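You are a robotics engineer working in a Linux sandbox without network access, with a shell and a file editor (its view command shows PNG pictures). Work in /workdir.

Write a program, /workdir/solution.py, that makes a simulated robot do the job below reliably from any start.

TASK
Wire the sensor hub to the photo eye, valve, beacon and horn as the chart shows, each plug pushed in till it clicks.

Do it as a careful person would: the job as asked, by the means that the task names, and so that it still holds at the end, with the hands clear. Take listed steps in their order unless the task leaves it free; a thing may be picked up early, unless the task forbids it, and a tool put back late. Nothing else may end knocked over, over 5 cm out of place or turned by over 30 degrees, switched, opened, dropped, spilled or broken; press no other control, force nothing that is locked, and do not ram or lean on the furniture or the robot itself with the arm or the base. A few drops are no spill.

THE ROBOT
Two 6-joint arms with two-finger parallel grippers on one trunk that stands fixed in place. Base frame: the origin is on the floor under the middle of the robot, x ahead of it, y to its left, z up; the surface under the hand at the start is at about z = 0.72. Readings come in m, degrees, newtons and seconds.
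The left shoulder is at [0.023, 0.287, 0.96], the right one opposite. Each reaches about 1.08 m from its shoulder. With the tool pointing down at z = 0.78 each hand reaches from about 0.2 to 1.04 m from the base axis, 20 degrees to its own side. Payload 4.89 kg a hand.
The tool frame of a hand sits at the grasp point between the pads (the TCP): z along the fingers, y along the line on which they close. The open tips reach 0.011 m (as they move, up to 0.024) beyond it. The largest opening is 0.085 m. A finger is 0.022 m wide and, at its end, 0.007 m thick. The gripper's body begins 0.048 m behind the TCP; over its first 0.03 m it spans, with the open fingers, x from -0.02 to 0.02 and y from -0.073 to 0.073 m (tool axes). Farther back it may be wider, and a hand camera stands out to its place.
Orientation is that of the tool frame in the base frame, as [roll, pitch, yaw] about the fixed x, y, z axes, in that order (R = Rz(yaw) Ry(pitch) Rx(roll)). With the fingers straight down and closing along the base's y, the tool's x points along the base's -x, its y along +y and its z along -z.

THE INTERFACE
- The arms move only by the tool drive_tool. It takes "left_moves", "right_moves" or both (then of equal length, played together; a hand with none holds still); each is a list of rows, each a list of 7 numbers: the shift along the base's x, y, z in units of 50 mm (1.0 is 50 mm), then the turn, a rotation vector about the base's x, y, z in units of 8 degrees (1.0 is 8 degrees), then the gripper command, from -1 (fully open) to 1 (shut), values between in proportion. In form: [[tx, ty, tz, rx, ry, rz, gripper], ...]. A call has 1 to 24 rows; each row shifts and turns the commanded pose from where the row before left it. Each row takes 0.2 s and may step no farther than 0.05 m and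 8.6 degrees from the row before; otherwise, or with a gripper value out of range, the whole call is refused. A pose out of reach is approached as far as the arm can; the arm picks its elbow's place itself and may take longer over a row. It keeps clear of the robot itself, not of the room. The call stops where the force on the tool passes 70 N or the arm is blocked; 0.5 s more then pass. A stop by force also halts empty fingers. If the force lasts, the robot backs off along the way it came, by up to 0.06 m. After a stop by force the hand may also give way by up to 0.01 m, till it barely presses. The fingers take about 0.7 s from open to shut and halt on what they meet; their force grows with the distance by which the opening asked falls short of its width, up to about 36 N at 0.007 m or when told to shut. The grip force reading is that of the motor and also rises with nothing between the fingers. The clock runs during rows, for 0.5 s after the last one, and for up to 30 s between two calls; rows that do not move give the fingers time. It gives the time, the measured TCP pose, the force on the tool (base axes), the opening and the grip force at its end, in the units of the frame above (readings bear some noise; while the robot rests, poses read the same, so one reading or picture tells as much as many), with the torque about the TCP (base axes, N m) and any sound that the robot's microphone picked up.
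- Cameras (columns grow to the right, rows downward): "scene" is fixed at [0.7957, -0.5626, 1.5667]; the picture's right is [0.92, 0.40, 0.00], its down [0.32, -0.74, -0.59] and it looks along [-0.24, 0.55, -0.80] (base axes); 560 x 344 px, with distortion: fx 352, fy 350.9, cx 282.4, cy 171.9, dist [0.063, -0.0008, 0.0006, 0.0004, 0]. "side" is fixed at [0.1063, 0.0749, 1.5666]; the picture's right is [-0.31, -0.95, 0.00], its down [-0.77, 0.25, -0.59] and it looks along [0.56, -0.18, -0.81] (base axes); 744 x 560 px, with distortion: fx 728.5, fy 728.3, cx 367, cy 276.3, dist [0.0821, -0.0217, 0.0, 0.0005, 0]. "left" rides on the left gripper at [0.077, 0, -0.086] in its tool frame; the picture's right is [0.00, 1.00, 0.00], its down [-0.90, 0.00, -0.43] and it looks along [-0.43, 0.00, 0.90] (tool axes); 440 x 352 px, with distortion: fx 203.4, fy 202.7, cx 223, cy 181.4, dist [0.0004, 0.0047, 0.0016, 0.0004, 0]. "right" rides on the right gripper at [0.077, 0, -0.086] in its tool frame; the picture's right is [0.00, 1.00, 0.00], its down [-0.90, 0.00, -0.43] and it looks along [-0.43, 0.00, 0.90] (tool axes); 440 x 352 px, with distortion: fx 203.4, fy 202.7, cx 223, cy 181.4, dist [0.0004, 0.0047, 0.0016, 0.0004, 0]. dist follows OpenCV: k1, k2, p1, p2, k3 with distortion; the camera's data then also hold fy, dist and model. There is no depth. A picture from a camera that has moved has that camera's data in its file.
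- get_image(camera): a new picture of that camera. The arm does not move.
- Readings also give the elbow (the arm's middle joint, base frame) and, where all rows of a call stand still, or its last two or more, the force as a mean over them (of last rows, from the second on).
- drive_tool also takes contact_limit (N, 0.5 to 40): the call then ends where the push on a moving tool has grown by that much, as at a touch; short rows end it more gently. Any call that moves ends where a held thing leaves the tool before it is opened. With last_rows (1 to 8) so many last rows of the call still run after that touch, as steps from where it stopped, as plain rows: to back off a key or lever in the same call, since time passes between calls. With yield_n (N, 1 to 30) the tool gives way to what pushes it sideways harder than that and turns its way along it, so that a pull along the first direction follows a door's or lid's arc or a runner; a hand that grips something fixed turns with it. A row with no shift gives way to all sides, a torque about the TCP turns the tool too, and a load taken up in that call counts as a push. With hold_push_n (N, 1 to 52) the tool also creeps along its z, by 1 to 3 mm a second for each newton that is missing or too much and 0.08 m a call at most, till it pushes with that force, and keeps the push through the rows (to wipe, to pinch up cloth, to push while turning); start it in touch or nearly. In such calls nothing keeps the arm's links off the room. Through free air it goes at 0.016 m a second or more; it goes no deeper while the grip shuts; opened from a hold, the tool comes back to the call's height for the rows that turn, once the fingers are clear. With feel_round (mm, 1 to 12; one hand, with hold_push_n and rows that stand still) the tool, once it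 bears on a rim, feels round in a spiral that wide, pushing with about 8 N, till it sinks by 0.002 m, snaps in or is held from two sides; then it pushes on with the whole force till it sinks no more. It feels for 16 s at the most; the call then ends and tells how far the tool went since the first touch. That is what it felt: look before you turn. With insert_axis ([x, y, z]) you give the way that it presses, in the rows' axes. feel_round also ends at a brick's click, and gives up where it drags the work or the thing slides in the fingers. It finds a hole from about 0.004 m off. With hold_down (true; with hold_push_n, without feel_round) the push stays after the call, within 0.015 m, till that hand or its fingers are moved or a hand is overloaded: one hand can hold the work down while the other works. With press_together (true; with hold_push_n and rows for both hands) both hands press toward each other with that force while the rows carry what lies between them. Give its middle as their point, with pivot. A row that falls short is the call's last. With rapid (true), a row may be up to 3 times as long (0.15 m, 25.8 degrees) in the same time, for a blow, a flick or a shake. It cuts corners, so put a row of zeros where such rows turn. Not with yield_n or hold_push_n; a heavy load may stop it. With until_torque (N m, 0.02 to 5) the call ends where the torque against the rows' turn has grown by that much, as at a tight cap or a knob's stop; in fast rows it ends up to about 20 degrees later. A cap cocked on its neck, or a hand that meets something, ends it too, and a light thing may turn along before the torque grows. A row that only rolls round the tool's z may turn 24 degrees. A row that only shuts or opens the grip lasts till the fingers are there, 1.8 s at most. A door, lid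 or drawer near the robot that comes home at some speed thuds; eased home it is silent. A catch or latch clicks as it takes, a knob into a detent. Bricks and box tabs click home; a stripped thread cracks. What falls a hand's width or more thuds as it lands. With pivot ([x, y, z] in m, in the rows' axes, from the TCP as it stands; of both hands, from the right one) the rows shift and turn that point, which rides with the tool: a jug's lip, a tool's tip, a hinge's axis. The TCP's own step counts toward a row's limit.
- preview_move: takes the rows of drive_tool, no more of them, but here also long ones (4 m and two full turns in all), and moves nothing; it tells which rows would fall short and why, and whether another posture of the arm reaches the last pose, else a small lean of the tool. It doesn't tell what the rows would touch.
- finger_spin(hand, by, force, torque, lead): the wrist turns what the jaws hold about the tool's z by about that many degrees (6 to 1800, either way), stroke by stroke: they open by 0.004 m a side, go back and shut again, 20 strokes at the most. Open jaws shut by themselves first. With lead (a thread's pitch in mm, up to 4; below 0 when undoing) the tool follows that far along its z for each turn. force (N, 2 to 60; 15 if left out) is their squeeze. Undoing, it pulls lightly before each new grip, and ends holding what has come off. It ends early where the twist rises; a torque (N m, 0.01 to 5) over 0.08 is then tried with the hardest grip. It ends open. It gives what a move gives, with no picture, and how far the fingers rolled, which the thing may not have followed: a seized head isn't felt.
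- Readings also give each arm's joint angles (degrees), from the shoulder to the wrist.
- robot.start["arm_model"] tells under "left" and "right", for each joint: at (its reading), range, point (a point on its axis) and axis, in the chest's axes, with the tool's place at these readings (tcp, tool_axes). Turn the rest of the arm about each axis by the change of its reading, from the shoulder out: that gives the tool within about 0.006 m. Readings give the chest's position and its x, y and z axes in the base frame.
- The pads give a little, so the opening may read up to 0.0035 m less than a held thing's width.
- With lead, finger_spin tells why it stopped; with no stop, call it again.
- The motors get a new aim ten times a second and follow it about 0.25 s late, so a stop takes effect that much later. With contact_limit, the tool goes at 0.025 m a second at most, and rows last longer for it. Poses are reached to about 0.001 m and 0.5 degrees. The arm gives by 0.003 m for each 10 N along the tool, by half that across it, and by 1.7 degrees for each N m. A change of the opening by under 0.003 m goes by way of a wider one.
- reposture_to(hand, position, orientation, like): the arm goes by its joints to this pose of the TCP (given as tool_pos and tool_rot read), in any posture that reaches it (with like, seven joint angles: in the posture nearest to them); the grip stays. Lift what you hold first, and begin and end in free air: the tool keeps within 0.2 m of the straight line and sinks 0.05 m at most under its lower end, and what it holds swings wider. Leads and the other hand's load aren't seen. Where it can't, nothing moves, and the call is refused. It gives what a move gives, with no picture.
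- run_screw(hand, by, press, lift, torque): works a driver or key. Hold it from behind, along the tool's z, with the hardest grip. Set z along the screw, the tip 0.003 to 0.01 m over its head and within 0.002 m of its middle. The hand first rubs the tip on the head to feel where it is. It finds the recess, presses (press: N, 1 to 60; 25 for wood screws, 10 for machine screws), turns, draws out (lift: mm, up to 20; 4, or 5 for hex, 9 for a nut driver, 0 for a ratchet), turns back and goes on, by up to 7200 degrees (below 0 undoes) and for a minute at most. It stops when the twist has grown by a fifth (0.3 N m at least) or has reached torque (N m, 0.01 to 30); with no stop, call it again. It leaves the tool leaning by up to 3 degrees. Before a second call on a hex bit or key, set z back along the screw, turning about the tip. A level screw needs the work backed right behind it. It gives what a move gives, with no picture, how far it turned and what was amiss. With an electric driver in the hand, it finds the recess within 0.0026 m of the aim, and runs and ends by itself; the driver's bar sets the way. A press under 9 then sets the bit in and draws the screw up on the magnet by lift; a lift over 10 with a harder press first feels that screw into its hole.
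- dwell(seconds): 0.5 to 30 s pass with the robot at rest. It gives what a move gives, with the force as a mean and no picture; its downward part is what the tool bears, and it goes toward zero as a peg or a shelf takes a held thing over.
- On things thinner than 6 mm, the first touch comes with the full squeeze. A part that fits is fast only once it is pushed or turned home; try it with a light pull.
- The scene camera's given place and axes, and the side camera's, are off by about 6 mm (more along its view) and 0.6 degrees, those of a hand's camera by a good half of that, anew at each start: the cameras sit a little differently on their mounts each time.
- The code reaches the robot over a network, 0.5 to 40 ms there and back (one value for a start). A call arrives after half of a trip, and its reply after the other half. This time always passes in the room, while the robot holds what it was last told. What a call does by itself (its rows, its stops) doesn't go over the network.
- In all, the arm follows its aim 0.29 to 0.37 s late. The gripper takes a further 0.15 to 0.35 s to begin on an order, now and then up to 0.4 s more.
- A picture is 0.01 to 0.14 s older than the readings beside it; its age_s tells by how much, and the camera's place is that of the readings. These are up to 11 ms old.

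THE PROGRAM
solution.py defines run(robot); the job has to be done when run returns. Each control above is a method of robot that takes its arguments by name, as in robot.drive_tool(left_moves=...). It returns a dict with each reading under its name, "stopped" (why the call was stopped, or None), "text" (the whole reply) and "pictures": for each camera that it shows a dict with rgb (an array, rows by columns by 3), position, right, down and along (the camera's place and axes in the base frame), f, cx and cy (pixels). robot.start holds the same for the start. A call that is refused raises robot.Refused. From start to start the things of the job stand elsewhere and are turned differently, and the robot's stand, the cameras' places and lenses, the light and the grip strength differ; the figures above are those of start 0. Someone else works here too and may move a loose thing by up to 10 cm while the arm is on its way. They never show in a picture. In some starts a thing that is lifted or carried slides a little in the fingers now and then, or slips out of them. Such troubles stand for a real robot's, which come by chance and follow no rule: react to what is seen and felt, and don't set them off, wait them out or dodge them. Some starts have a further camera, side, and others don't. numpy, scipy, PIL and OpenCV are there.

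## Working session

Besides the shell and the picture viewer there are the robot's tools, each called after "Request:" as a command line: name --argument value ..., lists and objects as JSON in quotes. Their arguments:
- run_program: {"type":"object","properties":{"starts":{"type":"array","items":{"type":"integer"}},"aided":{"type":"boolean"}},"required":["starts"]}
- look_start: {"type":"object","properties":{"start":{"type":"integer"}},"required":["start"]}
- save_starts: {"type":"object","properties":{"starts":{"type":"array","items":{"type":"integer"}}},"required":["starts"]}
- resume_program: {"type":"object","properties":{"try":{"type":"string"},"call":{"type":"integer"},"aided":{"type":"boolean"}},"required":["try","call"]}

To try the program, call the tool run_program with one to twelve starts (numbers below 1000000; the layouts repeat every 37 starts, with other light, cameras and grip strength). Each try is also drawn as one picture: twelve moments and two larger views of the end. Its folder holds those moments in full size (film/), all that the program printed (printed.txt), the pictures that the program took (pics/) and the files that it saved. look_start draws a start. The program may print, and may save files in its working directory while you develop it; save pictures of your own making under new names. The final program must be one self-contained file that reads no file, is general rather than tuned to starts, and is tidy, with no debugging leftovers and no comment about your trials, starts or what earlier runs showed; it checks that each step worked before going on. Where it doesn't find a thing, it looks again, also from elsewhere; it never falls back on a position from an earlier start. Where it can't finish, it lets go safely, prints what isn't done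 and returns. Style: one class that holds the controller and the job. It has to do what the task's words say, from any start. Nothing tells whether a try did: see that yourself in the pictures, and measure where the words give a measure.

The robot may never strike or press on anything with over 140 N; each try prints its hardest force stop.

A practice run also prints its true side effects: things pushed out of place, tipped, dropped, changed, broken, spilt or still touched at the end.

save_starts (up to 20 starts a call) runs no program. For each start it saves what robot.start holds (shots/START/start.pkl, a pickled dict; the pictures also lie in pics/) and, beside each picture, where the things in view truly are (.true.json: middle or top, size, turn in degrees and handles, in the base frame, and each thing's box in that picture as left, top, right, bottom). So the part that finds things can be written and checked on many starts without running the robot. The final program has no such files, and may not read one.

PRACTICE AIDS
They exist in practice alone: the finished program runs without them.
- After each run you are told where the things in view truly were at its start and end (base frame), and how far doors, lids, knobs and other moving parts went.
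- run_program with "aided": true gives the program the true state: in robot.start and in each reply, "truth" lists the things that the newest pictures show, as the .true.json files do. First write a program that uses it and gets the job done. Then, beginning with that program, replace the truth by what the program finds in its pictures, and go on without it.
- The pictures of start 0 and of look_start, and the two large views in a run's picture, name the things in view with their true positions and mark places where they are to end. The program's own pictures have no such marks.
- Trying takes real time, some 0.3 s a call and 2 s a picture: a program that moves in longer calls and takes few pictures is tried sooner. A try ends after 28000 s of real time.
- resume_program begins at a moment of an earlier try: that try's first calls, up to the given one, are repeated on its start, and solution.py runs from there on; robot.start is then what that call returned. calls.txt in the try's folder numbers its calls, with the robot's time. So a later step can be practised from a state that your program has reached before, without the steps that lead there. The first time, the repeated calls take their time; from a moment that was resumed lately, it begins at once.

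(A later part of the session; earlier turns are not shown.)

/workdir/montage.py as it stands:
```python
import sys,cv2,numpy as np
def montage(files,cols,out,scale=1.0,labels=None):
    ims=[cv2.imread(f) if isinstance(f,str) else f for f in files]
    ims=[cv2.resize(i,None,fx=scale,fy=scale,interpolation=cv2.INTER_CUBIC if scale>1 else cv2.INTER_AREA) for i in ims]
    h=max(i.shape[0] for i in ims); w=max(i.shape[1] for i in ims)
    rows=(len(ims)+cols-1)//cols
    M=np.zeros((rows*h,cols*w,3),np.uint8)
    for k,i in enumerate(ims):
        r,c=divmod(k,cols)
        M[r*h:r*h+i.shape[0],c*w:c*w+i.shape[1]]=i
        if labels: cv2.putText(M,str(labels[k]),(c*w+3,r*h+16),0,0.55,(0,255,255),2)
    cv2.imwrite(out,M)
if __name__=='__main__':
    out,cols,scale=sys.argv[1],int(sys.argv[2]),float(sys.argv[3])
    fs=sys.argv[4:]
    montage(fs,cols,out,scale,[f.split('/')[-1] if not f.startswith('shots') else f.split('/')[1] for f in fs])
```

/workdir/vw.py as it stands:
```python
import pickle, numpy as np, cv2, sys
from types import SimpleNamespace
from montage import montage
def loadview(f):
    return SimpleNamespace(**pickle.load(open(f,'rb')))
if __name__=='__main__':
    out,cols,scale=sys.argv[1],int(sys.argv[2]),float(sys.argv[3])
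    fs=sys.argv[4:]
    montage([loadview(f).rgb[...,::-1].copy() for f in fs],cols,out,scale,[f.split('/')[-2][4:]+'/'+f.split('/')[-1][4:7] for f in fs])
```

```bash
cd /workdir && cat src/50_act.py src/60_job.py
```

```text
    # ---------------------------------------------------------------- handling

    def let_go(self, opening):
        """Ease off, open the fingers and lift them clear, giving way to what hangs on them.

        Once up they open wide, which drops a cable that has jammed between them.
        """
        place, axes = self.pose()
        if np.linalg.norm(self.force()) > 3:
            self.move(place, axes)
        self.set_opening(opening)
        for wider in (0.012, 0.024, 0.036, 0.012):
            clear = place - 0.02 * axes[:, 2]
            if not self.follow([(clear, axes), (np.append(clear[:2], max(clear[2], 0.12)), axes)],
                               contact_limit=3, pace=0.02):
                break
            pull = self.force()
            log("HOOKED", self.pose()[0] * 1000, pull)  #DBG
            place = self.pose()[0] + 0.01 * pull / max(np.linalg.norm(pull), 0.1)
            self.move(place, axes, contact_limit=3, pace=0.005)
            place = self.pose()[0]
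            if self.clearance(place, axes, opening + wider) > 0.002:
                self.set_opening(opening + wider)
        self.set_opening(0.05)
        self.opening[self.hand] = PLUG_OPENING

    def come_down(self, grip, heading, roll, opening, beyond):
        """Lower the open fingers to a grip, feeling the way; returns how far they stay short."""
        self.set_opening(opening)
        free = grip.place - 0.02 * grip.axes[:, 2]
        low = self.clearance(free, grip.axes, opening) > 0.012 and self.gap(self.pose()[0][None] * [1, 1, 0]) > 0.029
        self.travel(free + 0.035 * UP, heading, grip.lean, roll, over=0.09 if low else 0.125)
        if not self.move(free, grip.axes, contact_limit=5, pace=0.01):
            self.move(grip.place + beyond * grip.axes[:, 2], grip.axes, contact_limit=3, pace=0.003)
        return (grip.place - self.pose()[0]) @ grip.axes[:, 2]

    def take_plug(self, plug, grip, room):
        """Grip a plug; returns its offset and lean in the hand, or None."""
        short = self.come_down(grip, plug.heading, grip.roll, PLUG_OPENING, 0.0)
        place, axes = self.pose()
        depth = FINGER_REACH - (plug.centre - place) @ axes[:, 2]
        log("take", round(short * 1000, 1), round(depth * 1000, 1), round(grip.lean), grip.roll)  #DBG
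        if depth > 0.001:
            self.set_opening(0.0)
            if 0.0115 < self.width() < 0.016:
                place, axes = self.pose()
                axis = plug.axis @ axes
                return SimpleNamespace(colour=plug.colour, offset=(plug.centre - place) @ axes * [1, 0, 1],
                                       lean=np.degrees(np.arctan2(axis[2], -axis[0])))
            log("  width", self.width())  #DBG
        elif depth > -0.004:
            self.nudge(plug, room)
        self.attempts.append((plug.centre, "take"))
        self.let_go(PLUG_OPENING)
        return None

    def nudge(self, plug, room):
        """Cage a plug with fingers that a cable holds up, and slide it to where there is room."""
        place, axes = self.pose()
        place[2] += 0.0008
        across = np.cross(UP, plug.axis)
        beside = lattice(plug.centre - 0.011 * plug.axis - 0.015 * across, 0.03 * across, 0.011 * plug.axis, 2, 3)
        shifts = [step * across for step in (0.014, -0.014, 0.02, -0.02, 0.028, -0.028)
                  if self.clearance(place + step * across, axes) > 0.003
                  and self.arm_margin(place + step * across, axes) > 0.012]
        if shifts:
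            shift = max(shifts, key=lambda shift: np.minimum(on_plan(room, beside + shift), 0.014).mean()
                        - 0.05 * np.linalg.norm(shift))
            log("nudge", shift * 1000)  #DBG
            self.move(place, axes)
            self.set_opening(0.016)
            self.move(place + shift, axes, contact_limit=4, pace=0.004)

    def held_plug(self, hold):  #DBG
        view = self.look()  #DBG
        place, axes = self.pose()  #DBG
        axis = axes @ direction(180, hold.lean)  #DBG
        line = lattice(place + axes @ hold.offset - 0.045 * axis - 0.001 * axes[:, 1], 0.001 * axes[:, 1], 0.0005 * axis, 3, 90)  #DBG
        cable = sample(view, view.cues["cable"], line).mean(axis=1)  #DBG
        log("held", -45 + 0.5 * np.cumsum(cable - 0.3).argmax(), round(float(cable.max()), 2), self.width())  #DBG

    def carry(self, hold, grip, socket):
        """Bring the held plug before its socket; returns the pose that seats it, or None."""
        seat = self.seat_pose(socket, hold.offset, hold.lean)
        if seat is None:
            return None
        place, axes = self.pose()
        heading = self.heading()
        stroke = self.free_stroke(grip, heading + 180, self.retreat(place + axes @ hold.offset, heading))
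        back = place - stroke * direction(heading)
        high = 0.08
        poses = [(back + 0.004 * UP, axes), (np.append(back[:2], high), axes)]
        if self.follow(poses, contact_limit=6, pace=0.02):
            return None
        if self.travel(seat.place - 0.04 * INWARD + 0.02 * UP, 90, hold.lean, seat.roll, over=high,
                       contact_limit=6):
            return None
        if self.move(seat.place - 0.019 * INWARD, seat.axes, contact_limit=6, pace=0.01, rest=2):
            return None
        return seat if self.width() > 0.0115 else None

    def push_home(self, hold, socket, seat):
        """Push the plug into the socket before it; returns whether it clicked.

        A pin that misses is felt into the hole. If it then sticks, the hand is
        swung about the pin's tip till the plug lies along the socket's axis.
        """
        self.sounds = ""
        self.move(seat.place + 0.007 * INWARD, seat.axes, contact_limit=20, pace=0.002)
        log("pushed", (self.pose()[0] - seat.place) * 1000, self.sounds)  #DBG
        if "snap" not in self.sounds:
            place, axes = self.pose()
            self.move(place - 0.002 * INWARD, axes)
            self.drive([(np.zeros(3), np.zeros(3))] * 10, hold_push_n=20, feel_round=8,
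                       insert_axis=(self.axes @ INWARD).tolist())
            self.aim[self.hand] = self.measured(self.hand)
            log("felt", (self.pose()[0] - seat.place) * 1000, self.sounds)  #DBG
        off = self.pose()[0] - seat.place
        rise = -off @ attitude(90, 0, seat.roll)[:, 2]
        for part in (0.8, 0.4, 1.2) if off[1] > -0.008 else ():
            tilt = np.degrees(np.arctan(part * rise / PIN_END))
            level = self.seat_pose(socket, hold.offset, hold.lean + tilt, [seat.roll])
            if level and "snap" not in self.sounds:
                place = level.place + off * [1, 0, 1] + part * rise * attitude(90, 0, seat.roll)[:, 2]
                self.move(place + (off[1] - 0.002) * INWARD, level.axes, contact_limit=15, pace=0.002)
                self.move(place + 0.007 * INWARD, level.axes, contact_limit=20, pace=0.002)
                log("levelled", round(tilt, 1), (self.pose()[0] - level.place) * 1000, self.sounds)  #DBG
        return "snap" in self.sounds and "pop" not in self.sounds

    def put_down(self, hold):
        """Lay the held plug on the bench in front of the devices."""
        place, axes = self.pose()
        if self.width() > 0.003:
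            if place[1] > -0.09:
                self.move(place - 0.02 * INWARD, axes, contact_limit=8, pace=0.01)
                self.move(np.array([place[0], -0.1, place[2] + 0.01]), axes, contact_limit=8, pace=0.02)
            place, axes = self.pose()
            place[2] -= self.tip_height(place, axes, PLUG_OPENING) - 0.002
            self.move(place, axes, contact_limit=3, pace=0.005)
        self.let_go(PLUG_OPENING)

    def plug_in(self, plug, grip, socket, room):
        """Take a plug and seat it; returns whether it clicked."""
        hold = self.take_plug(plug, grip, room)
        if hold is None:
            return False
        self.held_plug(hold)  #DBG
        seat = self.carry(hold, grip, socket)
        self.held_plug(hold)  #DBG
        if seat and self.push_home(hold, socket, seat):
            self.let_go(PLUG_OPENING)
            self.wired.add(socket)
            self.blanks = 0
            return True
        self.put_down(hold)
        return False

    def press_again(self, socket, crept):
        """Take a plug that has crept out of its socket by this much, and push it home."""
        self.wired.discard(socket)
        seat = self.seat_pose(socket, (FINGER_REACH - 0.006) * UP, 8)
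        if seat:
            grip = SimpleNamespace(place=seat.place - crept * INWARD, axes=seat.axes, lean=8)
            if self.come_down(grip, 90, seat.roll, PLUG_OPENING, 0.0) < 0.005:
                self.set_opening(0.0)
                self.move(seat.place + 0.009 * INWARD, seat.axes, contact_limit=20, pace=0.002)
            log("pressed", socket, (self.pose()[0] - seat.place) * 1000, self.width())  #DBG
            self.let_go(PLUG_OPENING)
        self.wired.add(socket)

    def take_hold(self, grip):
        """Grip a lead to shift it; returns whether it is between the fingers."""
        if self.come_down(grip, grip.heading, 0, grip.opening, 0.0 if grip.on_plug else 0.0015) < 0.0055:
            self.set_opening(0.0)
        if 0.002 < self.width() < grip.opening - 0.005:
            log("  hold", self.width(), self.pose()[0] * 1000) if VERBOSE else 0  #DBG
            return True
        log("  hold width", self.width(), self.pose()[0] * 1000)  #DBG
        self.attempts.append((grip.spot, "hold"))
        self.let_go(grip.opening)
        return False

    def lay_down(self, grip, goal=None):
        """Set the held lead down at a pose, or else where the hand is, and let go."""
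        place, axes = goal or self.pose()
        low = place - (self.tip_height(place, axes, grip.opening) - 0.004) * UP
        self.move(low, axes, contact_limit=4, pace=0.01)
        self.let_go(grip.opening)

    def free_stroke(self, grip, heading, length):
        """How far the hand can go from a grip along a heading, just over the table."""
        for stroke in np.arange(0.005, length + 0.005, 0.005):
            place = grip.place + 0.006 * UP + stroke * direction(heading)
            if (self.clearance(place, grip.axes, grip.opening) < 0.0025
                    or self.arm_margin(place, grip.axes) < 0.005):
                return stroke - 0.005
        return length

    def slide_out(self, grip, length):
        """Pull a lead back along the table, so that its plug passes under the seated ones."""
        strokes = [(self.free_stroke(grip, grip.along + 180 + swing, length), swing) for swing in range(-80, 81, 10)]
        stroke, swing = max(strokes, key=lambda way: way[0] * (1 - abs(way[1]) / 200
                                                               - 0.3 * direction(grip.along + 180 + way[1])[1]))
        log("slide_out", grip.spot * 1000, round(grip.lever * 1000), round(length * 1000), round(stroke * 1000), swing)  #DBG
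        if not self.take_hold(grip):
            return False
        place = self.pose()[0] + 0.006 * UP
        stopped = self.follow([(place, grip.axes), (place + stroke * direction(grip.along + 180 + swing), grip.axes)],
                              contact_limit=5, pace=0.01)
        self.lay_down(grip)
        if stopped or stroke < 0.02:
            self.attempts.append((grip.spot, "hold"))
        return not stopped

    def draw_out(self, plug, lead, laid, holds):
        """Shift a plug that can't be seated from where it lies into the open, by one of the holds."""
        self.attempts.append((plug.centre, "draw"))
        caught = self.trapped_length(plug, lead, 0.08)
        for hold in holds:
            hold.cost += 0.15 * (hold.lever + PIN_END < caught)
        grips = self.grips_for(holds)
        if not grips:
            log("no hold")  #DBG
            return False
        note("draw", cables=lead.cables, path=lead.path, grip=grips[0], room=lead.room)  #DBG
        trapped = self.trapped_length(plug, lead, grips[0].lever)
        places = islice(self.free_places(plug, lead, laid, grips[0].lever), 40)
        plan = None if trapped else self.shift_plan(plug, grips, places)
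        if plan is None:
            return self.slide_out(grips[0], max(trapped + 0.03, 0.06))
        grip = plan.grip
        note("draw", cables=lead.cables, path=lead.path, grip=grip, room=lead.room, goal=plan.goal)  #DBG
        if not self.take_hold(grip):
            return False
        place = self.pose()[0] + 0.006 * UP
        retreat = self.retreat(plug.centre, plug.heading) if grip.on_plug else np.clip(0.6 * grip.lever, 0.05, 0.1)
        back = place - self.free_stroke(grip, grip.along + 180, retreat) * direction(grip.along)
        high = max(place[2], FINGER_REACH + lift_for(grip.lever))
        start, end = (np.append(point[:2], high) for point in (back, plan.goal + plan.stroke))
        if min(self.clearance(start + part * (end - start), turn("z", part * plan.swing) @ grip.axes, grip.opening)
               for part in np.linspace(0, 1, 12)) < 0.003:
            start[2] = end[2] = high = max(high, 0.125)
        way = (place, back, start) if inland(plug.centre) > 0 else (place + 0.04 * UP, start)
        stopped = (self.follow([(point, grip.axes) for point in way], contact_limit=5, pace=0.02)
                   or self.travel(end, grip.heading + plan.swing, grip.lean, over=high, contact_limit=5))
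        if stopped:
            log("shift stopped", self.pose()[0] * 1000, stopped[:90])  #DBG
            self.attempts.append((grip.spot, "hold"))
        self.lay_down(grip, None if stopped else (plan.goal, plan.axes))
        return not stopped

    def haul_in(self, views, loose):
        """Bring a lead that hangs over the table's edge back onto it; returns whether one was seen."""
        end = self.overhang(views)
        if (end is None or self.tried("haul", end.spot, 0.1) > 2 + 2 * self.blanks
                or any(np.linalg.norm(plug.centre - end.centre) < 0.05 for some in loose.values() for plug in some)):
            return False
        views = views + [self.look_near(end.centre - 0.06 * end.axis, end.heading, (68, 58, 48))]
        end = self.overhang(views) or end
        self.attempts.append((end.spot, "haul"))
        lead = self.lead_of(end, views, [plug for some in loose.values() for plug in some])
        holds = self.cable_holds(lead, HAULING_OPENING)
        for hold in holds:
            hold.cost += hold.lever
            hold.lever += HANGING_LENGTH
        end.centre = end.centre + HANGING_LENGTH * end.axis
        placed = self.wired.union(socket for colour, some in loose.items()
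                                  for _, socket, _ in self.sockets_for(some, colour))
        end.colour, socket = next((colour, name) for colour in CHART for name in CHART[colour] if name not in placed)
        straight = 180 * (socket == min(CHART[end.colour], key=SOCKETS.get))
        log("haul_in", end.centre * 1000, end.heading, socket)  #DBG
        self.draw_out(end, lead, straight + wrap(end.heading - straight), holds)
        return True

    # ----------------------------------------------------------------- the job

    def find_row(self):
        """Set the bench frame on the row of devices; returns whether it was found.

        If the first pictures don't show it, the hand looks round from high up.
        """
        self.hand = "left"
        self.park()
        self.hand = "right"
        pictures = list(self.robot.start["pictures"].values())
        for heading in (None, 0, 40, -40):
            if heading is not None:
                self.park()
                self.origin, self.axes = np.array([0.0, 0.0, TABLE_Z]), np.eye(3)
                self.mount = np.zeros(6)
                self.sockets = {name: np.array([x, 0.0, SOCKET_HEIGHT]) for name, x in SOCKETS.items()}
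                self.travel(np.array([0.42, -0.1, 0.40]), heading, 35, rest=2)
                pictures = [self.robot.get_image(camera=camera)["pictures"][camera]
                            for camera in ("right", "scene")]
            score, origin, along = max(map(self.row_in, pictures), key=lambda match: match[0])
            log("row", score, origin, along)  #DBG
            if score > 2.7:
                self.origin, self.axes = origin, turn("z", along)
                if self.measure_row():
                    return True
        return False

    def check_seats(self):
        """Look at the sockets; returns whether every plug was home.

        A plug that has left counts as loose again; one that stands proud,
        or was not heard to click, is pressed home.
        """
        expected, self.wired, self.popped = self.wired, set(), False
        views = [self.look_at(np.array([x, -SEATED, SOCKET_HEIGHT]), 90, 70, 0.21) for x in (0.2, 0.0, -0.2)]
        crept = {}
        for colour, sockets in CHART.items():
            for socket in sockets:
                centre = self.sockets[socket] - SEATED * INWARD
                view = min(views, key=lambda view: abs(view.position[0] - centre[0]))
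                plug = self.fit_plug([view], colour, centre, 90, spread=(0.005, 0.0003, 1))
                log("seated", socket, (plug.centre - centre) * 1000, round(plug.heading), round(plug.match, 2)) if socket in expected or plug.match > 0.1 else 0  #DBG
                x, y, _ = plug.centre - centre
                if plug.match > 0.3 and abs(x) < 0.007 and -0.012 < y < 0.004 and abs(plug.heading - 90) < 20:
                    crept[socket] = -y
        self.wired = set(crept)
        proud = [socket for socket in crept if (crept[socket] > SEAT_PLAY or socket not in expected)
                 and self.tried("press", self.sockets[socket]) < 2]
        for socket in proud:
            self.attempts.append((self.sockets[socket], "press"))
            self.press_again(socket, crept[socket])
        return len(crept) == len(SOCKETS) and not proud

    def attend(self, task, views):
        """Seat a plug, or else bring it where it can be taken."""
        log("TASK", task.plug.colour, task.socket, "aside" * task.aside, task.plug.centre * 1000)  #DBG
        plug, sure, close = self.inspect(task.plug)
        others = self.neighbours(plug, close, task.others)
        lead = self.lead_of(plug, views + close, others)
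        laid = task.laid + wrap(plug.heading - task.laid)
        grip = None
        if not sure:
            log("unsure", plug.centre * 1000, round(plug.heading), round(plug.match, 2))  #DBG
            self.attempts.append((task.plug.centre, "look"))
        elif self.loops(plug, task.socket, laid):
            log("loops", round(laid))  #DBG
            self.attempts.append((self.sockets[task.socket], "turn"))
        elif not task.aside and not self.covered(plug, close):
            grip = self.plug_grip(plug, task.socket, others)
        if grip:
            setback = 0 if self.plug_in(plug, grip, task.socket, lead.room) else 1
        else:
            holds = self.plug_holds(plug, lead, 0.0 if sure else 0.06) + self.cable_holds(lead, CABLE_OPENING)
            setback = 0.25 if self.draw_out(plug, lead, laid, holds) else 1
        self.setbacks[task.socket] += setback
        log("SETBACK") if setback == 1 else 0  #DBG

    def advance(self):
        """Look over the bench and do the next step."""
        views = []
        for stations in (OVERVIEWS, SEARCH_VIEWS):
            views += self.survey(stations)
            if self.popped:
                return
            loose = self.loose_in(views)
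            found = sum(map(len, loose.values()))
            if len(self.wired) + found == len(SOCKETS):
                break
            log("lost")  #DBG
            if self.haul_in(views, loose):
                return
            if found and self.searched == self.wired:
                break
            self.searched = set(self.wired) if stations is SEARCH_VIEWS else self.searched
        task = self.next_task(loose)
        if task:
            self.attend(task, views)
        else:
            self.blanks += 1
            self.check_seats()

    def wire(self):
        """Go on till a last look shows every plug home, or nothing more can be done."""
        self.set_opening(PLUG_OPENING)
        for _ in range(45):
            if self.popped or len(self.wired) == len(SOCKETS):
                if self.check_seats():
                    return
            elif self.blanks == len(SEARCH_SWINGS):
                return
            else:
                self.advance()

    def work(self):
        try:
            if self.find_row():
                self.wire()
            else:
                print("The row of devices was not found.")
        except self.robot.Refused as refusal:
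            print(f"A move was refused: {refusal}")
            self.aim[self.hand] = self.measured(self.hand)
            self.let_go(PLUG_OPENING)
        self.park()
        missing = [name for name in SOCKETS if name not in self.wired]
        print(f"Not done: no plug in {', '.join(missing)}." if missing else "All eight plugs clicked home.")
        summary(self)  #DBG


def run(robot):
    Wiring(robot).work()
```

```bash
cd /workdir && awk '/^VIEW 51/,/^VIEW 54/' runs/019_start802/log.txt | cut -c1-330; grep -n " 44[0-9]\.[0-9]" runs/019_start802/calls.txt | cut -c1-300; python vw.py /tmp/a.png 3 1.4 runs/019_start802/view051.pkl runs/019_start802/view052.pkl runs/019_start802/view055.pkl
```

```text
VIEW 51
drive 431.2 [-129.8 -115.6   97.7] [-0.5  0.9  0. ] 0.0224  
VIEW 52
inspect white [-113.9 -120.6   12.6] 165.7 -11.4 0.78
survey [('white', [-117.0, -120.0], 166, 0.88)]
drive 436.5 [-115.2 -121.3   85.2] [ 0.  -0.4 -1. ] 0.0224  
drive 438.6 [-116.7 -122.1   51.1] [-0.8 -0.6 -0.1] 0.0224  
drive 440.7 [-114.9 -120.5   31.6] [ 0.4 -0.1  0.7] 0.0224  
take 1.2 4.8 -3 0
drive 443.3 [-114.9 -120.4   38.5] [ 1.7 -1.1  3. ] 0.0001 stopped in row 1 (right hand): the force on the tool passed its limit  ['stops so far: 1, the hardest at 70 N']
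  width 0.0001
drive 444.2 [-114.4 -120.2   45.3] [0.4 0.  0.6] 0.0001  ['stops so far: 1, the hardest at 70 N']
drive 445.7 [-114.4 -120.2   45.5] [ 0.5 -0.5 -0.3] 0.022  ['stops so far: 1, the hardest at 70 N']
drive 449.5 [-117.4 -120.2  119.7] [-0.1  0.2  0.5] 0.022  ['stops so far: 1, the hardest at 70 N']
drive 451.0 [-117.4 -120.1  119.7] [ 0.6  0.4 -0.9] 0.0499  ['stops so far: 1, the hardest at 70 N']
SETBACK
drive 454.5 [-168.5 -152.5  258.3] [-0.   0.1  0.4] 0.0221  ['stops so far: 1, the hardest at 70 N']
VIEW 53
drive 457.3 [ 169.6 -153.2  259.4] [-0.1 -0.4  0.4] 0.0221  ['stops so far: 1, the hardest at 70 N']
VIEW 54
195:195 440.7 s drive_tool
196:196 443.3 s drive_tool
197:197 444.2 s drive_tool
198:198 445.7 s drive_tool
199:199 449.5 s drive_tool
```

View /tmp/a.png

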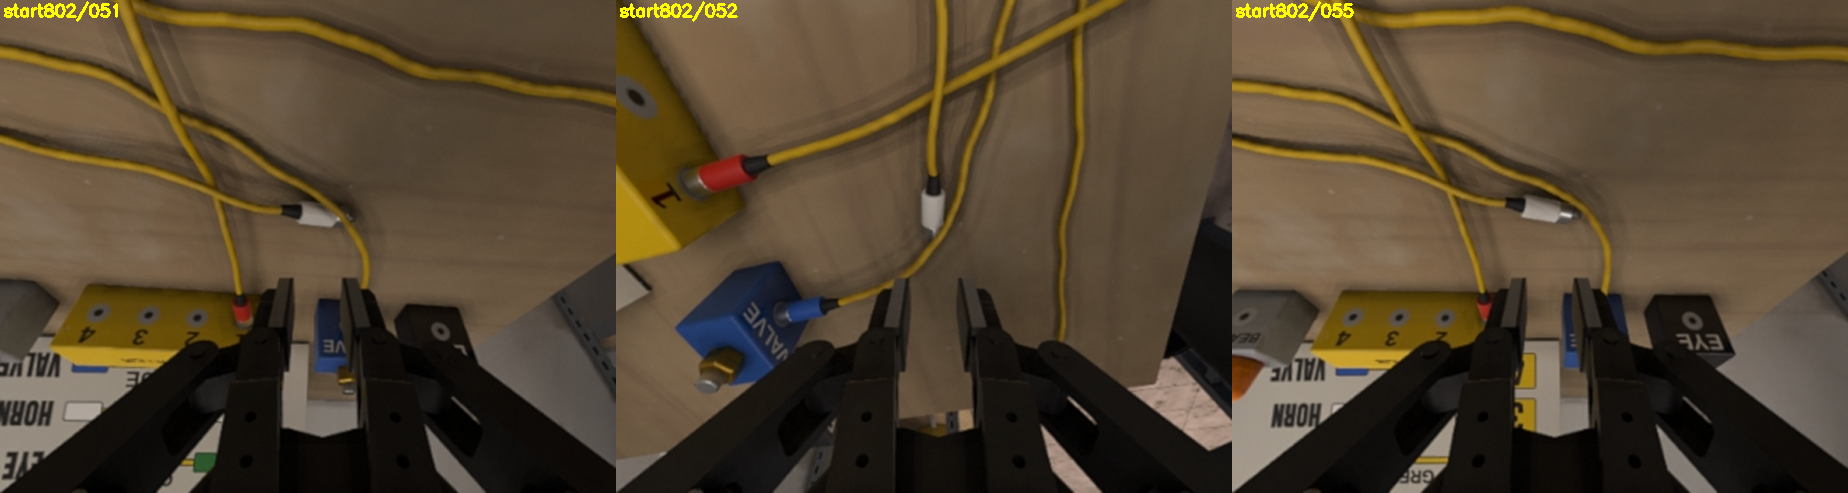

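```bash
cd /workdir && cat src/40_plan.py
```

```text
    # ---------------------------------------------------------------- planning

    def seated_boxes(self):
        return [(SOCKETS[name] - PLUG_RADIUS, SOCKETS[name] + PLUG_RADIUS, -0.045, 0,
                 SOCKET_HEIGHT - PLUG_RADIUS, SOCKET_HEIGHT + PLUG_RADIUS) for name in self.wired]

    def gap(self, points, seated=True):
        """Least distance from points to the fittings and seated plugs, or to what is under them."""
        boxes = np.array([box for boxes in FITTINGS.values() for box in boxes]
                         + (self.seated_boxes() if seated else []))
        boxes[:, 4] = -1
        near = np.all((boxes[:, 0::2] < points.max(axis=0) + 0.03)
                      & (boxes[:, 1::2] > points.min(axis=0) - 0.03), axis=1)
        outside = np.maximum(boxes[near, 0::2] - points[:, None], points[:, None] - boxes[near, 1::2])
        return np.linalg.norm(np.maximum(outside, 0), axis=2).min(initial=0.03)

    def clearance(self, place, axes, opening=PLUG_OPENING):
        return self.gap(place + hand_points(opening) @ axes.T)

    def tip_height(self, place, axes, opening):
        return (place + hand_points(opening) @ axes.T)[:, 2].min()

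    def retreat(self, centre, heading):
        """How far back a plug must go before its nose can rise clear of cables and fittings."""
        nose = centre + np.outer([0.0, BODY_HALF, PIN_END], direction(heading))
        return next((step for step in (0.018, 0.03)
                     if self.gap(nose - step * direction(heading)) > 0.012), 0.045)

    def brink(self, centres, axes):
        """How near plugs are to sliding off the table, from 0 to 1."""
        ahead = centres + 0.06 * axes + 0.02
        return ramp(inland(np.minimum(centres, ahead)), 0.06, 0.03)

    def seat_pose(self, socket, offset, lean, rolls=(0, 10, -10, 20, -20, 30, -30)):
        """Tool pose that seats a plug held at this offset and lean, or None."""
        poses = []
        for roll in rolls:
            axes = attitude(90, lean, roll)
            place = self.sockets[socket] - SEATED * INWARD - axes @ offset
            margin = self.arm_margin(place + 0.005 * INWARD, axes)
            if margin > 0.012 and self.clearance(place, axes) > 0.001:
                poses.append(SimpleNamespace(place=place, axes=axes, roll=roll, margin=margin))
                if margin > 0.03:
                    break
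        return max(poses, key=lambda pose: pose.margin, default=None)

    def plug_grip(self, plug, socket, others):
        """Tool pose that takes a plug by its body so that it can be seated, or None."""
        if 2 * self.tried("take", plug.centre, 0.008) > self.tried("draw", plug.centre, 0.008):
            return None
        across = np.cross(UP, plug.axis)
        fingers = plug.centre + np.array([x * plug.axis + y * across for x in (-0.009, 0, 0.009)
                                          for y in (-0.015, 0.015)])
        for other in others:
            spine = other.centre + np.outer(np.linspace(-0.018, 0.02, 9), other.axis)
            if np.linalg.norm((fingers[:, None] - spine)[..., :2], axis=2).min() < 0.010:
                return None
        grips = []
        for lean in (8, 3, 13, 18, 23):
            seat = self.seat_pose(socket, 0.018 * UP, lean)
            for roll in (0, 7, -7, 14, -14) if seat else ():
                axes = attitude(plug.heading, plug.pitch + lean, roll)
                place = plug.centre - (FINGER_REACH - 0.006) * axes[:, 2]
                short = max(0.001 - self.tip_height(place, axes, PLUG_OPENING), 0)
                place = place - short * axes[:, 2]
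                margin = min(self.arm_margin(place, axes), self.arm_margin(place + 0.07 * UP, axes))
                if short < 0.004 and margin > 0.012:
                    gap = self.clearance(place, axes)
                    cost = (short / 0.003 + abs(lean - 8) / 30 + ramp(gap, 0.006, 0.0)
                            + ramp(min(margin, seat.margin), 0.035, 0.012))
                    if gap > 0.002:
                        grips.append(SimpleNamespace(place=place, axes=axes, cost=cost, roll=roll,
                                                     lean=plug.pitch + lean, opening=PLUG_OPENING))
        return min(grips, key=lambda grip: grip.cost, default=None)

    def plug_holds(self, plug, lead, doubt):
        """The places on a plug where it could be held, each with what speaks against it."""
        across = np.cross(UP, plug.axis)
        holds = []
        for (lever, opening), aside in product(PLUG_HOLDS, (0, 0.0015, -0.0015)):
            spot = plug.centre - lever * plug.axis + aside * across
            reach = (opening / 2 + 0.0035) * across
            pads = lattice(spot - 0.009 * plug.axis - reach, reach, 0.003 * plug.axis, 3, 7)
            cost = (doubt + 0.1 * abs(lever) + abs(aside) + 0.1 * self.tried("hold", spot, 0.008)
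                    + 0.3 * ramp(on_plan(lead.plug_room, pads[:, ::2]).min(), 0.006, 0.001)
                    + 0.08 * ramp(on_plan(lead.room, pads[:, ::2]).min(), 0.0055, 0.001)
                    + 0.08 * ramp(on_plan(lead.room, pads[:, 1]).min(), 0.003, 0.0))
            holds.append(SimpleNamespace(cost=cost, spot=spot, along=plug.heading, lever=lever,
                                         opening=opening, on_plug=True))
        return [hold for hold in holds if hold.spot[2] > 0.002]

    def cable_holds(self, lead, opening):
        """The places on a cable where it could be held, each with what speaks against it."""
        holds = []
        for index in np.arange(3, len(lead.path) - 3, 0.25):
            first = int(index)
            spot = lead.path[first] + (index - first) * (lead.path[first + 1] - lead.path[first])
            stretch = lead.path[first - 2:first + 3]
            cost = (0.005 * index + 0.15 * ramp(on_plan(lead.room, stretch).min() - opening / 2, 0.009, -0.003)
                    + 0.1 * self.tried("hold", spot, 0.012))
            if on_plan(lead.cables, stretch).mean() > 0.3:
                holds.append(SimpleNamespace(cost=cost, spot=spot, along=bearing(stretch[0] - stretch[-1]),
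                                             lever=0.005 * index - BOOT_END, opening=opening, on_plug=False))
        return holds

    def grips_for(self, holds):
        """The best tool poses that reach any of these holds, in order."""
        options = [(hold.cost + 0.001 * (lean + abs(skew)), hold, hold.along + flip + skew, lean)
                   for hold in holds for flip, lean in product((0, 180), (0, 8, 15))
                   for skew in ((0, 8, -8) if hold.on_plug else (0, 8, -8, 16, -16, 26, -26))]
        grips = []
        for cost, hold, heading, lean in sorted(options, key=lambda option: option[0]):
            if any(cost > grip.cost + 0.03 for grip in grips):
                break
            axes = attitude(heading, lean)
            place = hold.spot - (FINGER_REACH - 0.005) * axes[:, 2]
            place[2] += max(0.001 * hold.on_plug - self.tip_height(place, axes, hold.opening), 0)
            if min(self.arm_margin(place, axes), self.arm_margin(place + 0.1 * UP, axes)) > 0.008:
                gap = self.clearance(place, axes, hold.opening)
                if gap > 0.002:
                    grips.append(SimpleNamespace(**{**vars(hold), "cost": cost + 0.08 * ramp(gap, 0.006, 0.002)},
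                                                 place=place, axes=axes, heading=heading, lean=lean))
        return sorted(grips, key=lambda grip: grip.cost)

    def trapped_length(self, plug, lead, lever):
        """How far a lead must slide to get its part before a hold out from under seated plugs."""
        line = np.vstack([plug.centre + np.outer(np.arange(PIN_END, BOOT_END, -0.005), plug.axis), lead.path])
        line = line[:int((lever + PIN_END) / 0.005)]
        under = [index for index, (x, y, _) in enumerate(line)
                 if y > -0.07 and any(abs(x - SOCKETS[name]) < 0.01 for name in self.wired)]
        return 0.005 * max(under) + 0.01 if under else 0.0

    def free_places(self, plug, lead, laid, lever):
        """Places and headings where a plug would lie easy to take, the best first.

        The far end of the traced cable is to stay where it is, a seated end is not
        to be pulled on by a hand this far behind the plug, and the plug is to point
        a way from which the wrist can turn it to its socket.
        """
        places = lattice([-0.28, -0.24, PLUG_RADIUS], [0.01, 0, 0], [0, 0.01, 0], 55, 15).reshape(-1, 3)
        away = (places - lead.path[-1]) * [1, 1, 0]
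        length, headings = np.linalg.norm(away, axis=1), laid + wrap(bearing(away) - laid)
        pointing = direction(headings, 0 * headings).T
        spines = places[:, None] + pointing[:, None] * np.linspace(-0.04, 0.035, 6)[:, None]
        shift = np.linalg.norm(places - plug.centre, axis=1)
        slack = np.linalg.norm(plug.centre - lead.path[-1]) - length
        twist = headings - bearing(places - self.shoulder(self.hand))
        cost = (shift + 0.2 * ramp(on_plan(lead.room, spines), 0.028, 0.0).mean(axis=1)
                + 0.1 * ramp(on_plan(lead.room, spines).min(axis=1), 0.022, 0.005)
                + 0.3 * ramp(shift, 0.035, 0.0) + 0.4 * np.maximum(slack - 0.02, 0)
                + 2 * np.maximum(-slack, 0) + 0.001 * abs(headings - laid)
                + 0.2 * self.brink(places, pointing) + 0.6 * ramp(abs(twist), 130, 150) + 10 * ramp(length, 0.08, 0.04))
        lever = max(lever, 0.0)
        for name in self.wired.intersection(CHART[plug.colour]):
            span = np.linalg.norm(places - self.sockets[name] + 0.07 * INWARD, axis=1)
            tether = np.hypot(span - (1 - LAYING_STROKE) * lever, lift_for(lever) - SOCKET_HEIGHT)
            cost += 10 * np.maximum(tether + lever + 0.03 - CABLE_LENGTH, 0)
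        for i in np.argsort(cost)[:400]:
            axes = attitude(headings[i], 15)
            place = places[i] - 0.018 * axes[:, 2]
            if (abs(wrap(twist[i])) < 150 and self.arm_margin(place, axes) > 0.02
                    and self.clearance(place, axes) > 0.012):
                yield places[i], headings[i]

    def shift_plan(self, plug, grips, places):
        """A grip and how it brings the plug to one of the places, or None."""
        for (centre, heading), grip in product(places, grips[:12]):
            swing = wrap(heading - grip.along)
            axes = turn("z", swing) @ grip.axes
            spot = centre * [1, 1, grip.on_plug] - grip.lever * direction(heading)
            goal = spot + turn("z", swing) @ (grip.place - grip.spot)
            stroke = LAYING_STROKE * grip.lever * direction(heading) * (not grip.on_plug)
            turned = self.unwrapped(goal, grip.heading + swing) - self.unwrapped(grip.place, grip.heading)
            if (abs(turned - swing) < 1 and self.arm_margin(goal + stroke + 0.1 * UP, axes) > 0.005
                    and min(self.clearance(goal + step, axes, grip.opening) for step in (0, stroke)) > 0.004):
                log("draw_out", grip.spot * 1000, round(grip.heading), grip.lean, round(grip.lever * 1000), "to", centre * 1000, round(heading))  #DBG
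                return SimpleNamespace(grip=grip, swing=swing, goal=goal, axes=axes, stroke=stroke)
        return None

    def sockets_for(self, plugs, colour):
        """(plug, socket, laid heading)s for the loose plugs of a lead.

        The lead's left end goes to the left socket. The laid heading is
        unwrapped so that turning the plug from it to 90 leaves no loop.
        """
        def awkward(left, right):
            chord = bearing(right.centre - left.centre)
            return abs(chord) + 0.3 * (abs(wrap(chord - left.heading - 180) - 90)
                                       + abs(wrap(right.heading - chord) - 90))

        sockets = sorted(CHART[colour], key=SOCKETS.get)
        if len(plugs) == 2:
            ends = min(plugs, plugs[::-1], key=lambda ends: awkward(*ends))
        elif plugs:
            on_left = sockets[1] in self.wired or (sockets[0] not in self.wired and plugs[0].axis[0] < 0)
            ends = [plugs[0], None] if on_left else [None, plugs[0]]
        else:
            return []
        left, right = (self.sockets[name] if end is None else end.centre for end, name in zip(ends, sockets))
        chord = bearing(right - left)
        return [(end, name, straight + wrap(end.heading - straight))
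                for end, name, straight in zip(ends, sockets, (chord + 180, chord)) if end is not None]

    def loops(self, plug, socket, laid):
        """Whether the wrist would have to turn a plug the wrong way round to its socket."""
        return (abs(self.unwrapped(plug.centre, plug.heading) - laid) > 180
                and self.tried("turn", self.sockets[socket]) < 2)

    def next_task(self, loose):
        """The plug to see to next, its socket, the other plugs and whether it is only in the way.

        Leads near the devices come first, since seated plugs would trap them;
        of a lead's ends, the one that pulls it on the way rather than pushes it.
        """
        tasks = []
        for colour, ends in loose.items():
            pairs = self.sockets_for(ends, colour)
            for plug, socket, laid in pairs:
                others = [other for some in loose.values() for other in some if other is not plug]
                free = not self.loops(plug, socket, laid) and self.plug_grip(plug, socket, others) is not None
                cost = (0.6 * self.setbacks[socket] + (0.0 if free else 0.5)
                        - 5.0 * ramp(max(end.centre[1] for end in ends), -0.2, 0.0)
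                        - 1.5 * self.brink(plug.centre, plug.axis)
                        - 0.8 * len(self.wired.intersection(CHART[colour]))
                        - 1.25 * sum(np.linalg.norm(end.centre - self.sockets[socket])
                                     - np.linalg.norm(plug.centre - self.sockets[name])
                                     for end, name, _ in pairs if end is not plug))
                tasks.append(SimpleNamespace(cost=cost, plug=plug, socket=socket, laid=laid,
                                             others=others, free=free, aside=False))
        tasks.sort(key=lambda task: task.cost)
        for task in tasks[1:] if tasks and tasks[0].free else ():
            x, y, _ = task.plug.centre
            if abs(x - SOCKETS[tasks[0].socket]) < 0.05 and y > -0.07 and self.setbacks[task.socket] < 4:
                task.aside = True
                return task
        return tasks[0] if tasks else None
```

```bash
cd /workdir && cat src/30_plugs.py src/35_seek.py
```

```text
    # ------------------------------------------------------- finding the leads

    def add_cues(self, view):
        """Per pixel, how much it looks like each part of a lead, and whether that tells."""
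        rgb = view.rgb.astype(np.float32)
        bench = lattice([-0.34, -0.29, 0], [0.005, 0, 0], [0, 0.005, 0], 132, 56)
        seen = sample(view, view.clear.astype(np.float32), bench) > 0.99
        wood = np.median(sample(view, rgb, bench)[seen] if seen.any() else rgb[view.clear > 0], axis=0)
        red, green, blue = np.log(rgb / wood + 0.04).transpose(2, 0, 1)
        warm, yellow, light = red - green, green - blue, (red + green + blue) / 3
        cues = {"red": ramp(warm, 0.15, 0.65) * ramp(yellow, 0.35, 0.15),
                "green": ramp(-warm, 0.15, 0.5) * ramp(yellow, -0.2, -0.05),
                "blue": ramp(-yellow, 0.25, 0.6) * ramp(-warm, 0.1, 0.25),
                "white": (ramp(-yellow, 0.04, 0.17) * ramp(-yellow, 0.5, 0.38)
                          * ramp(warm, 0.15, 0.05) * ramp(light, -0.15, 0.25)),
                "boot": (ramp(light, -0.45, -0.95) * ramp(abs(warm + 0.1), 0.4, 0.25)
                         * ramp(abs(yellow + 0.1), 0.4, 0.25)),
                "cable": ramp(yellow, 0.15, 0.55) * ramp(abs(warm), 0.35, 0.22)}
        view.known, view.cues = {}, {}
        seated = silhouette(view, [corners(box) for box in self.seated_boxes()])
        for part, cue in cues.items():
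            alike = seated | silhouette(view, [corners(box) for name in LOOKALIKES[part]
                                               for box in FITTINGS[name]])
            known = view.clear * (1 - cv2.dilate(alike, np.ones((3, 3), np.uint8)))
            view.known[part] = known.astype(np.float32)
            view.cues[part] = (cue * known).astype(np.float32)

    def plan_of(self, views, part, height):
        """A cue seen from above at a height, weighted toward the near and steep views."""
        points = lattice([*PLAN_CORNER, height], [PLAN_CELL, 0, 0], [0, PLAN_CELL, 0], *PLAN_SHAPE[::-1])
        total = weight = 0
        for view in views:
            distance = np.linalg.norm(points - view.position, axis=2)
            trust = (0.2 / distance) ** 4 * (view.position[2] / distance) ** 8
            total = total + trust * sample(view, view.cues[part], points)
            weight = weight + trust * sample(view, view.known[part], points)
        return (total / np.maximum(weight, 1e-12)).astype(np.float32)

    def least_match(self):
        """How well a plug must match to be heeded; less will do when searches have found nothing."""
        return 0.4 * 0.7 ** self.blanks

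    def may_lie(self, plug):
        """Whether a loose plug could be there: on the bench, and not inside a device."""
        inside = any(y > -0.002 and min(abs(x - along) for along in SOCKETS.values()) < 0.025
                     for x, y, _ in (plug.centre, plug.centre + NUT_END * plug.axis))
        return inland(plug.centre) > 0.002 and plug.centre[1] < BOX_DEPTH and not inside

    def plugs_in(self, view, colour):
        """The plugs of a colour that lie on the bench in a view, the best match first."""
        plan = self.plan_of([view], colour, PLUG_RADIUS)
        blobs = cv2.GaussianBlur(plan, (0, 0), 4) - cv2.GaussianBlur(plan, (0, 0), 14)
        peaks = (blobs >= cv2.dilate(blobs, np.ones((21, 21), np.uint8))) & (blobs > 0.2)
        pattern = [  # weight, part, places along and across a plug
            (1.0, colour, [(x, y) for x in (-0.009, -0.003, 0.003, 0.009) for y in (-0.003, 0.003)]),
            (-1.0, colour, [(x, y) for x in (-0.009, 0, 0.009) for y in (-0.014, 0.014)]
             + [(-0.02, 0), (-0.026, 0), (0.038, 0)]),
            (1.0, "boot", [(x, 0) for x in (-0.015, -0.0175, -0.02)]),
            (0.5, "cable", [(x, 0) for x in (-0.027, -0.031, -0.035)])]
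        cues = {part: view.cues[part] + 0.3 * (1 - view.known[part]) for part in ("boot", "cable")}
        cues[colour] = view.cues[colour]
        shifts = lattice([-0.009, -0.009, 0], [0.0015, 0, 0], [0, 0.0015, 0], 13, 13).reshape(-1, 3)
        headings = np.arange(0, 360, 10)
        plugs = []
        spots = sorted(zip(-blobs[peaks], *np.nonzero(peaks)))[:12]
        for _, row, column in spots:
            centres = np.append(PLAN_CORNER + PLAN_CELL * np.array([column, row]), PLUG_RADIUS) + shifts
            score = 0
            for weight, part, places in pattern:
                turned = np.c_[places, np.zeros(len(places))] @ turn("z", headings[:, None]).transpose(0, 2, 1)
                points = (centres[:, None, None] + turned).reshape(-1, len(places), 3)
                score = score + weight * sample(view, cues[part], points).mean(axis=1)
            i, j = divmod(score.argmax(), len(headings))
            if score.max() > 0.35 + self.least_match():
                plug = self.fit_plug([view], colour, centres[i], headings[j], spread=(0.02, 0.0005, 0.5))
                if plug.match > self.least_match() and self.may_lie(plug) and all(
                        np.linalg.norm(plug.centre - other.centre) > 0.012 for other in plugs):
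                    plugs.append(plug)
                log("  cand", colour, centres[i] * 1000, headings[j], round(float(score.max()), 2), round(plug.match, 2)) if VERBOSE else 0  #DBG
        return sorted(plugs, key=lambda plug: -plug.match)

    def plug_pixels(self, view, colour, centre, axis):
        """Rays round a plug in a view, with their cues and weights for each part."""
        ends = project(view, [centre + (BOOT_END + 0.004) * axis, centre + BODY_HALF * axis])
        scale = view.lens[0, 0] / np.linalg.norm(centre - view.position)
        mask = np.zeros(view.clear.shape, np.uint8)
        cv2.line(mask, *(tuple(end) for end in np.clip(np.round(ends), -999, 999).astype(int).tolist()),
                 1, int(0.027 * scale) + 2)
        inside = np.nonzero(mask & view.clear)
        if len(inside[0]) < 30:
            return None
        cues = np.array([view.cues[part][inside] for part in ("cable", "boot", colour)])
        weights = np.array([view.known[part][inside] for part in ("cable", "boot", colour)])
        weights[1:] *= 1 - cues[0]
        return SimpleNamespace(eye=view.position, rays=rays_of(view, np.c_[inside[::-1]]),
                               pixel=1 / scale, cues=cues, weights=weights * [[0.7], [0.5], [1.0]])

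    def fit_plug(self, views, colour, centre, heading, pitch=0.0, spread=(0.02, 0.01, 15.0)):
        """Fit a plug to views. Spread is the doubt in the guess: level, in height and in pitch."""
        guess = np.r_[centre, heading, pitch]
        doubt = np.array([spread[0], spread[0], spread[1], 1000 * spread[0], spread[2]])

        def compare(p, patch, blur):
            *parts, nose = plug_cover(patch.eye, patch.rays, p[:3], direction(*p[3:]),
                                      blur * patch.pixel)
            weights = patch.weights * (1 - np.outer([0, 1, colour == "white"], nose))
            return weights * parts, weights * patch.cues

        def misfit(p, patches, blur):
            return np.concatenate([np.subtract(*compare(p, patch, blur)).ravel() for patch in patches]
                                  + [0.7 * (p - guess) / doubt])

        p = guess
        for blur in (1.0, 0.45):
            patches = [self.plug_pixels(view, colour, p[:3], direction(*p[3:])) for view in views]
            patches = [patch for patch in patches if patch]
            p = least_squares(misfit, p, args=(patches, blur), x_scale=[0.001] * 3 + [3, 3],
                              max_nfev=15, xtol=1e-4, ftol=1e-3).x
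        matches = []
        for patch in patches:
            model, cues = compare(p, patch, blur)
            _, boot, body = 2 * (model * cues).sum(axis=1) / ((model ** 2 + cues ** 2).sum(axis=1) + 0.5)
            _, boot_seen, seen = model.sum(axis=1) * patch.pixel ** 2 / (4 * BODY_HALF * PLUG_RADIUS)
            boot = max(boot, 0.5 * ramp(boot_seen, 0.08, 0.03))
            matches.append(body ** 2 * np.sqrt(boot) * ramp(seen, 0.15, 0.4))
        match = np.mean(matches) if matches else 0.0
        return SimpleNamespace(colour=colour, centre=p[:3], heading=p[3], pitch=p[4],
                               axis=direction(*p[3:]), match=float(match))

    def look_near(self, spot, heading, slopes, distances=(0.185, 0.21, 0.24)):
        """A close view of a spot, from as near this heading as the arm and the fittings allow."""
        for swing, slope, distance in product((0, 20, -20, 45, -45, 70, -70, 110, -110), slopes, distances):
            axes = attitude(heading + swing, 73 - slope)
            sight = spot - np.outer(np.linspace(0.02, distance, 30), direction(heading + swing, -slope))
            place = sight[-1] - axes @ CAMERA_IN_TOOL
            if (place[2] > 0.09 and self.arm_margin(place, axes) > 0.012
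                    and self.clearance(place, axes) > 0.012 and self.gap(sight, seated=False) > 0.005):
                break
        else:
            heading, swing, slope, distance = bearing(spot - self.shoulder(self.hand)), 0, 45, 0.32
        return self.look_at(spot, heading + swing, slope, distance)

    def survey(self, stations):
        """Views of the bench from stations, the nearer end first; after a blank, from other sides."""
        swing = SEARCH_SWINGS[self.blanks]
        views = []
        for x, y, heading, slope, distance in sorted(stations, reverse=bool(self.pose()[0][0] > 0)):
            spot = np.array([x, y, 0])
            views.append(self.look_near(spot, heading + swing, (slope,), (distance - 0.04, distance)) if swing
                         else self.look_at(spot, heading, slope, distance))
        return views

    def loose_in(self, views):
        """The plugs that are not yet seated, by colour."""
        loose = {}
        for colour, sockets in CHART.items():
            wanted = len(set(sockets) - self.wired)
            found = [plug for view in views if wanted for plug in self.plugs_in(view, colour)]
            for plug in found:
                plug.match *= 0.75 ** self.tried("look", plug.centre, 0.015)
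            loose[colour] = []
            for plug in sorted(found, key=lambda plug: -plug.match):
                if len(loose[colour]) < wanted and plug.match > self.least_match() and all(
                        np.linalg.norm(plug.centre - other.centre) > 0.014
                        or abs(wrap(plug.heading - other.heading)) > 40 for other in loose[colour]):
                    loose[colour].append(plug)
        log("survey", [(p.colour, (p.centre[:2] * 1000).round().tolist(), round(p.heading), round(p.match, 2)) for ps in loose.values() for p in ps])  #DBG
        return loose

    def inspect(self, plug):
        """The plug as close views show it, whether two of them agree on it, and those views."""
        side = 70 * np.sign(wrap(90 - plug.heading) or 1)
        views, sights = [], []
        for swing in (side, 0, -side):
            views.append(self.look_near(plug.centre, plug.heading + swing,
                                        (48, 58, 68) if swing else (68, 58, 48)))
            near = [(np.linalg.norm(other.centre - plug.centre), other, views[-1])
                    for other in self.plugs_in(views[-1], plug.colour)]
            sights += [sight[1:] for sight in sorted(near, key=lambda sight: sight[0])[:1] if sight[0] < 0.04]
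            if len(sights) == 2:
                break
        else:
            return (sights[0][0] if sights else plug), False, views
        (first, one), (second, two) = sights
        rays = first.centre - one.position, second.centre - two.position
        steps = np.linalg.lstsq(np.c_[rays[0], -rays[1]], two.position - one.position, rcond=None)[0]
        found = self.fit_plug([one, two], plug.colour, two.position + steps[1] * rays[1], second.heading)
        log("inspect", found.colour, found.centre * 1000, round(found.heading, 1), round(found.pitch, 1), round(found.match, 2))  #DBG
        if found.centre[2] < PLUG_RADIUS + (0.0032 if plug.colour == "white" else 0.0023) and abs(found.pitch) < 8:
            found = self.fit_plug([one, two], plug.colour, np.append(found.centre[:2], PLUG_RADIUS),
                                  found.heading, spread=(0.02, 0.00002, 0.02))
            log("  flat", found.centre * 1000, round(found.heading, 1), round(found.pitch, 1), round(found.match, 2))  #DBG
        return (found, True, views) if found.match > 0.4 else (second, False, views)

    def covered(self, plug, views):
        """Whether a cable lies across the plug's body."""
        across = np.cross(UP, plug.axis)
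        top = lattice(plug.centre + PLUG_RADIUS * UP - 0.012 * plug.axis - 0.003 * across,
                      0.003 * across, 0.001 * plug.axis, 3, 25)
        return all(sample(view, view.cues["cable"], top).max() > 0.5 for view in views)

    def trace(self, cables, plug):
        """Points along the cable behind a plug, 5 mm apart, in a plan of the cables."""
        ridge = cv2.GaussianBlur(cables, (0, 0), 1.5)
        paths = (plug.centre + BOOT_END * plug.axis)[None, None]
        headings, scores = np.array([plug.heading + 180]), np.zeros(1)
        bends = np.array([-15, -8, -3, 0, 3, 8, 15])
        for _ in range(34):
            turned = (headings[:, None] + bends).ravel()
            angles = np.radians(turned)
            ends = paths[:, -1].repeat(len(bends), axis=0) + 0.005 * np.c_[
                np.cos(angles), np.sin(angles), 0 * angles]
            totals = (scores[:, None] - 0.002 * bends ** 2).ravel() + on_plan(ridge, ends)
            order = np.argsort(-totals)
            keys = np.round(np.c_[ends[order, :2] / 0.001, turned[order] / 4])
            kept = order[np.sort(np.unique(keys, axis=0, return_index=True)[1])[:120]]
            paths = np.concatenate([paths[kept // len(bends)], ends[kept, None]], axis=1)
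            headings, scores = turned[kept], totals[kept]
        return paths[0] * [1, 1, 0]

    def neighbours(self, plug, views, others):
        """The other loose plugs; those near this one as close views show them."""
        near = [other for some in self.loose_in(views).values() for other in some
                if np.linalg.norm(other.centre - plug.centre) < 0.09
                and (other.colour != plug.colour or np.linalg.norm(other.centre - plug.centre) > 0.03)]
        near = [self.fit_plug(views, other.colour, other.centre, other.heading, spread=(0.02, 0.002, 3.0))
                for other in near]
        near = [other for other in near if other.match > 0.25]
        return near + [other for other in others if not any(
            seen.colour == other.colour and np.linalg.norm(seen.centre - other.centre) < 0.03 for seen in near)]

    def room_among(self, plugs, taken=0):
        """A plan of the distance to the nearest plug, or to what else is taken."""
        taken = np.zeros(PLAN_SHAPE, np.uint8) + taken
        for plug, (ends, width) in product(plugs, (((-0.019, 0), 0.009), ((-0.006, 0.016), 0.014),
                                                   ((0, 0.029), 0.005))):
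            draw_on_plan(taken, plug.centre + np.outer(ends, plug.axis), width, 1)
        return np.minimum(cv2.distanceTransform(1 - taken, cv2.DIST_L2, 5) * PLAN_CELL, 0.1)

    def lead_of(self, plug, views, others):
        """The cable behind a plug: its path, and plans of all cables and of the room beside it."""
        cables = self.plan_of(views, "cable", 0.003)
        path = self.trace(cables, plug)
        taken = (cables > 0.4).astype(np.uint8)
        draw_on_plan(taken, path, 0.009, 0)
        taken = cv2.morphologyEx(taken, cv2.MORPH_OPEN, np.ones((2, 2), np.uint8))
        return SimpleNamespace(path=path, cables=cables, room=self.room_among(others, taken),
                               plug_room=self.room_among(others))

    def overhang(self, views):
        """A stand-in plug where a cable runs over an edge of the table, or None."""
        cables = cv2.GaussianBlur(self.plan_of(views, "cable", 0.003), (0, 0), 1)
        corner = np.append(TABLE_CORNER + 0.008, 0)
        best = (0.0, None, None)
        for outward, edge in ((270, lattice(corner, [0.002, 0, 0], 0, 380, 1)[0]),
                              (180, lattice(corner, [0, 0.002, 0], 0, 160, 1)[0])):
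            tries = np.array([self.tried("haul", spot, 0.02) for spot in edge])
            for heading in range(outward - 70, outward + 71, 5):
                stretches = edge[:, None] - np.outer(np.linspace(0, 0.035, 8), direction(heading))
                scores = on_plan(cables, stretches).mean(axis=1)
                scores *= (scores > 0.5) * 0.8 ** tries * (1 - abs(heading - outward) / 250)
                if scores.max() > best[0]:
                    best = (scores.max(), edge[scores.argmax()], heading)
        _, spot, heading = best
        if spot is None:
            return None
        return SimpleNamespace(spot=spot, centre=spot - BOOT_END * direction(heading), heading=heading,
                               axis=direction(heading))
```

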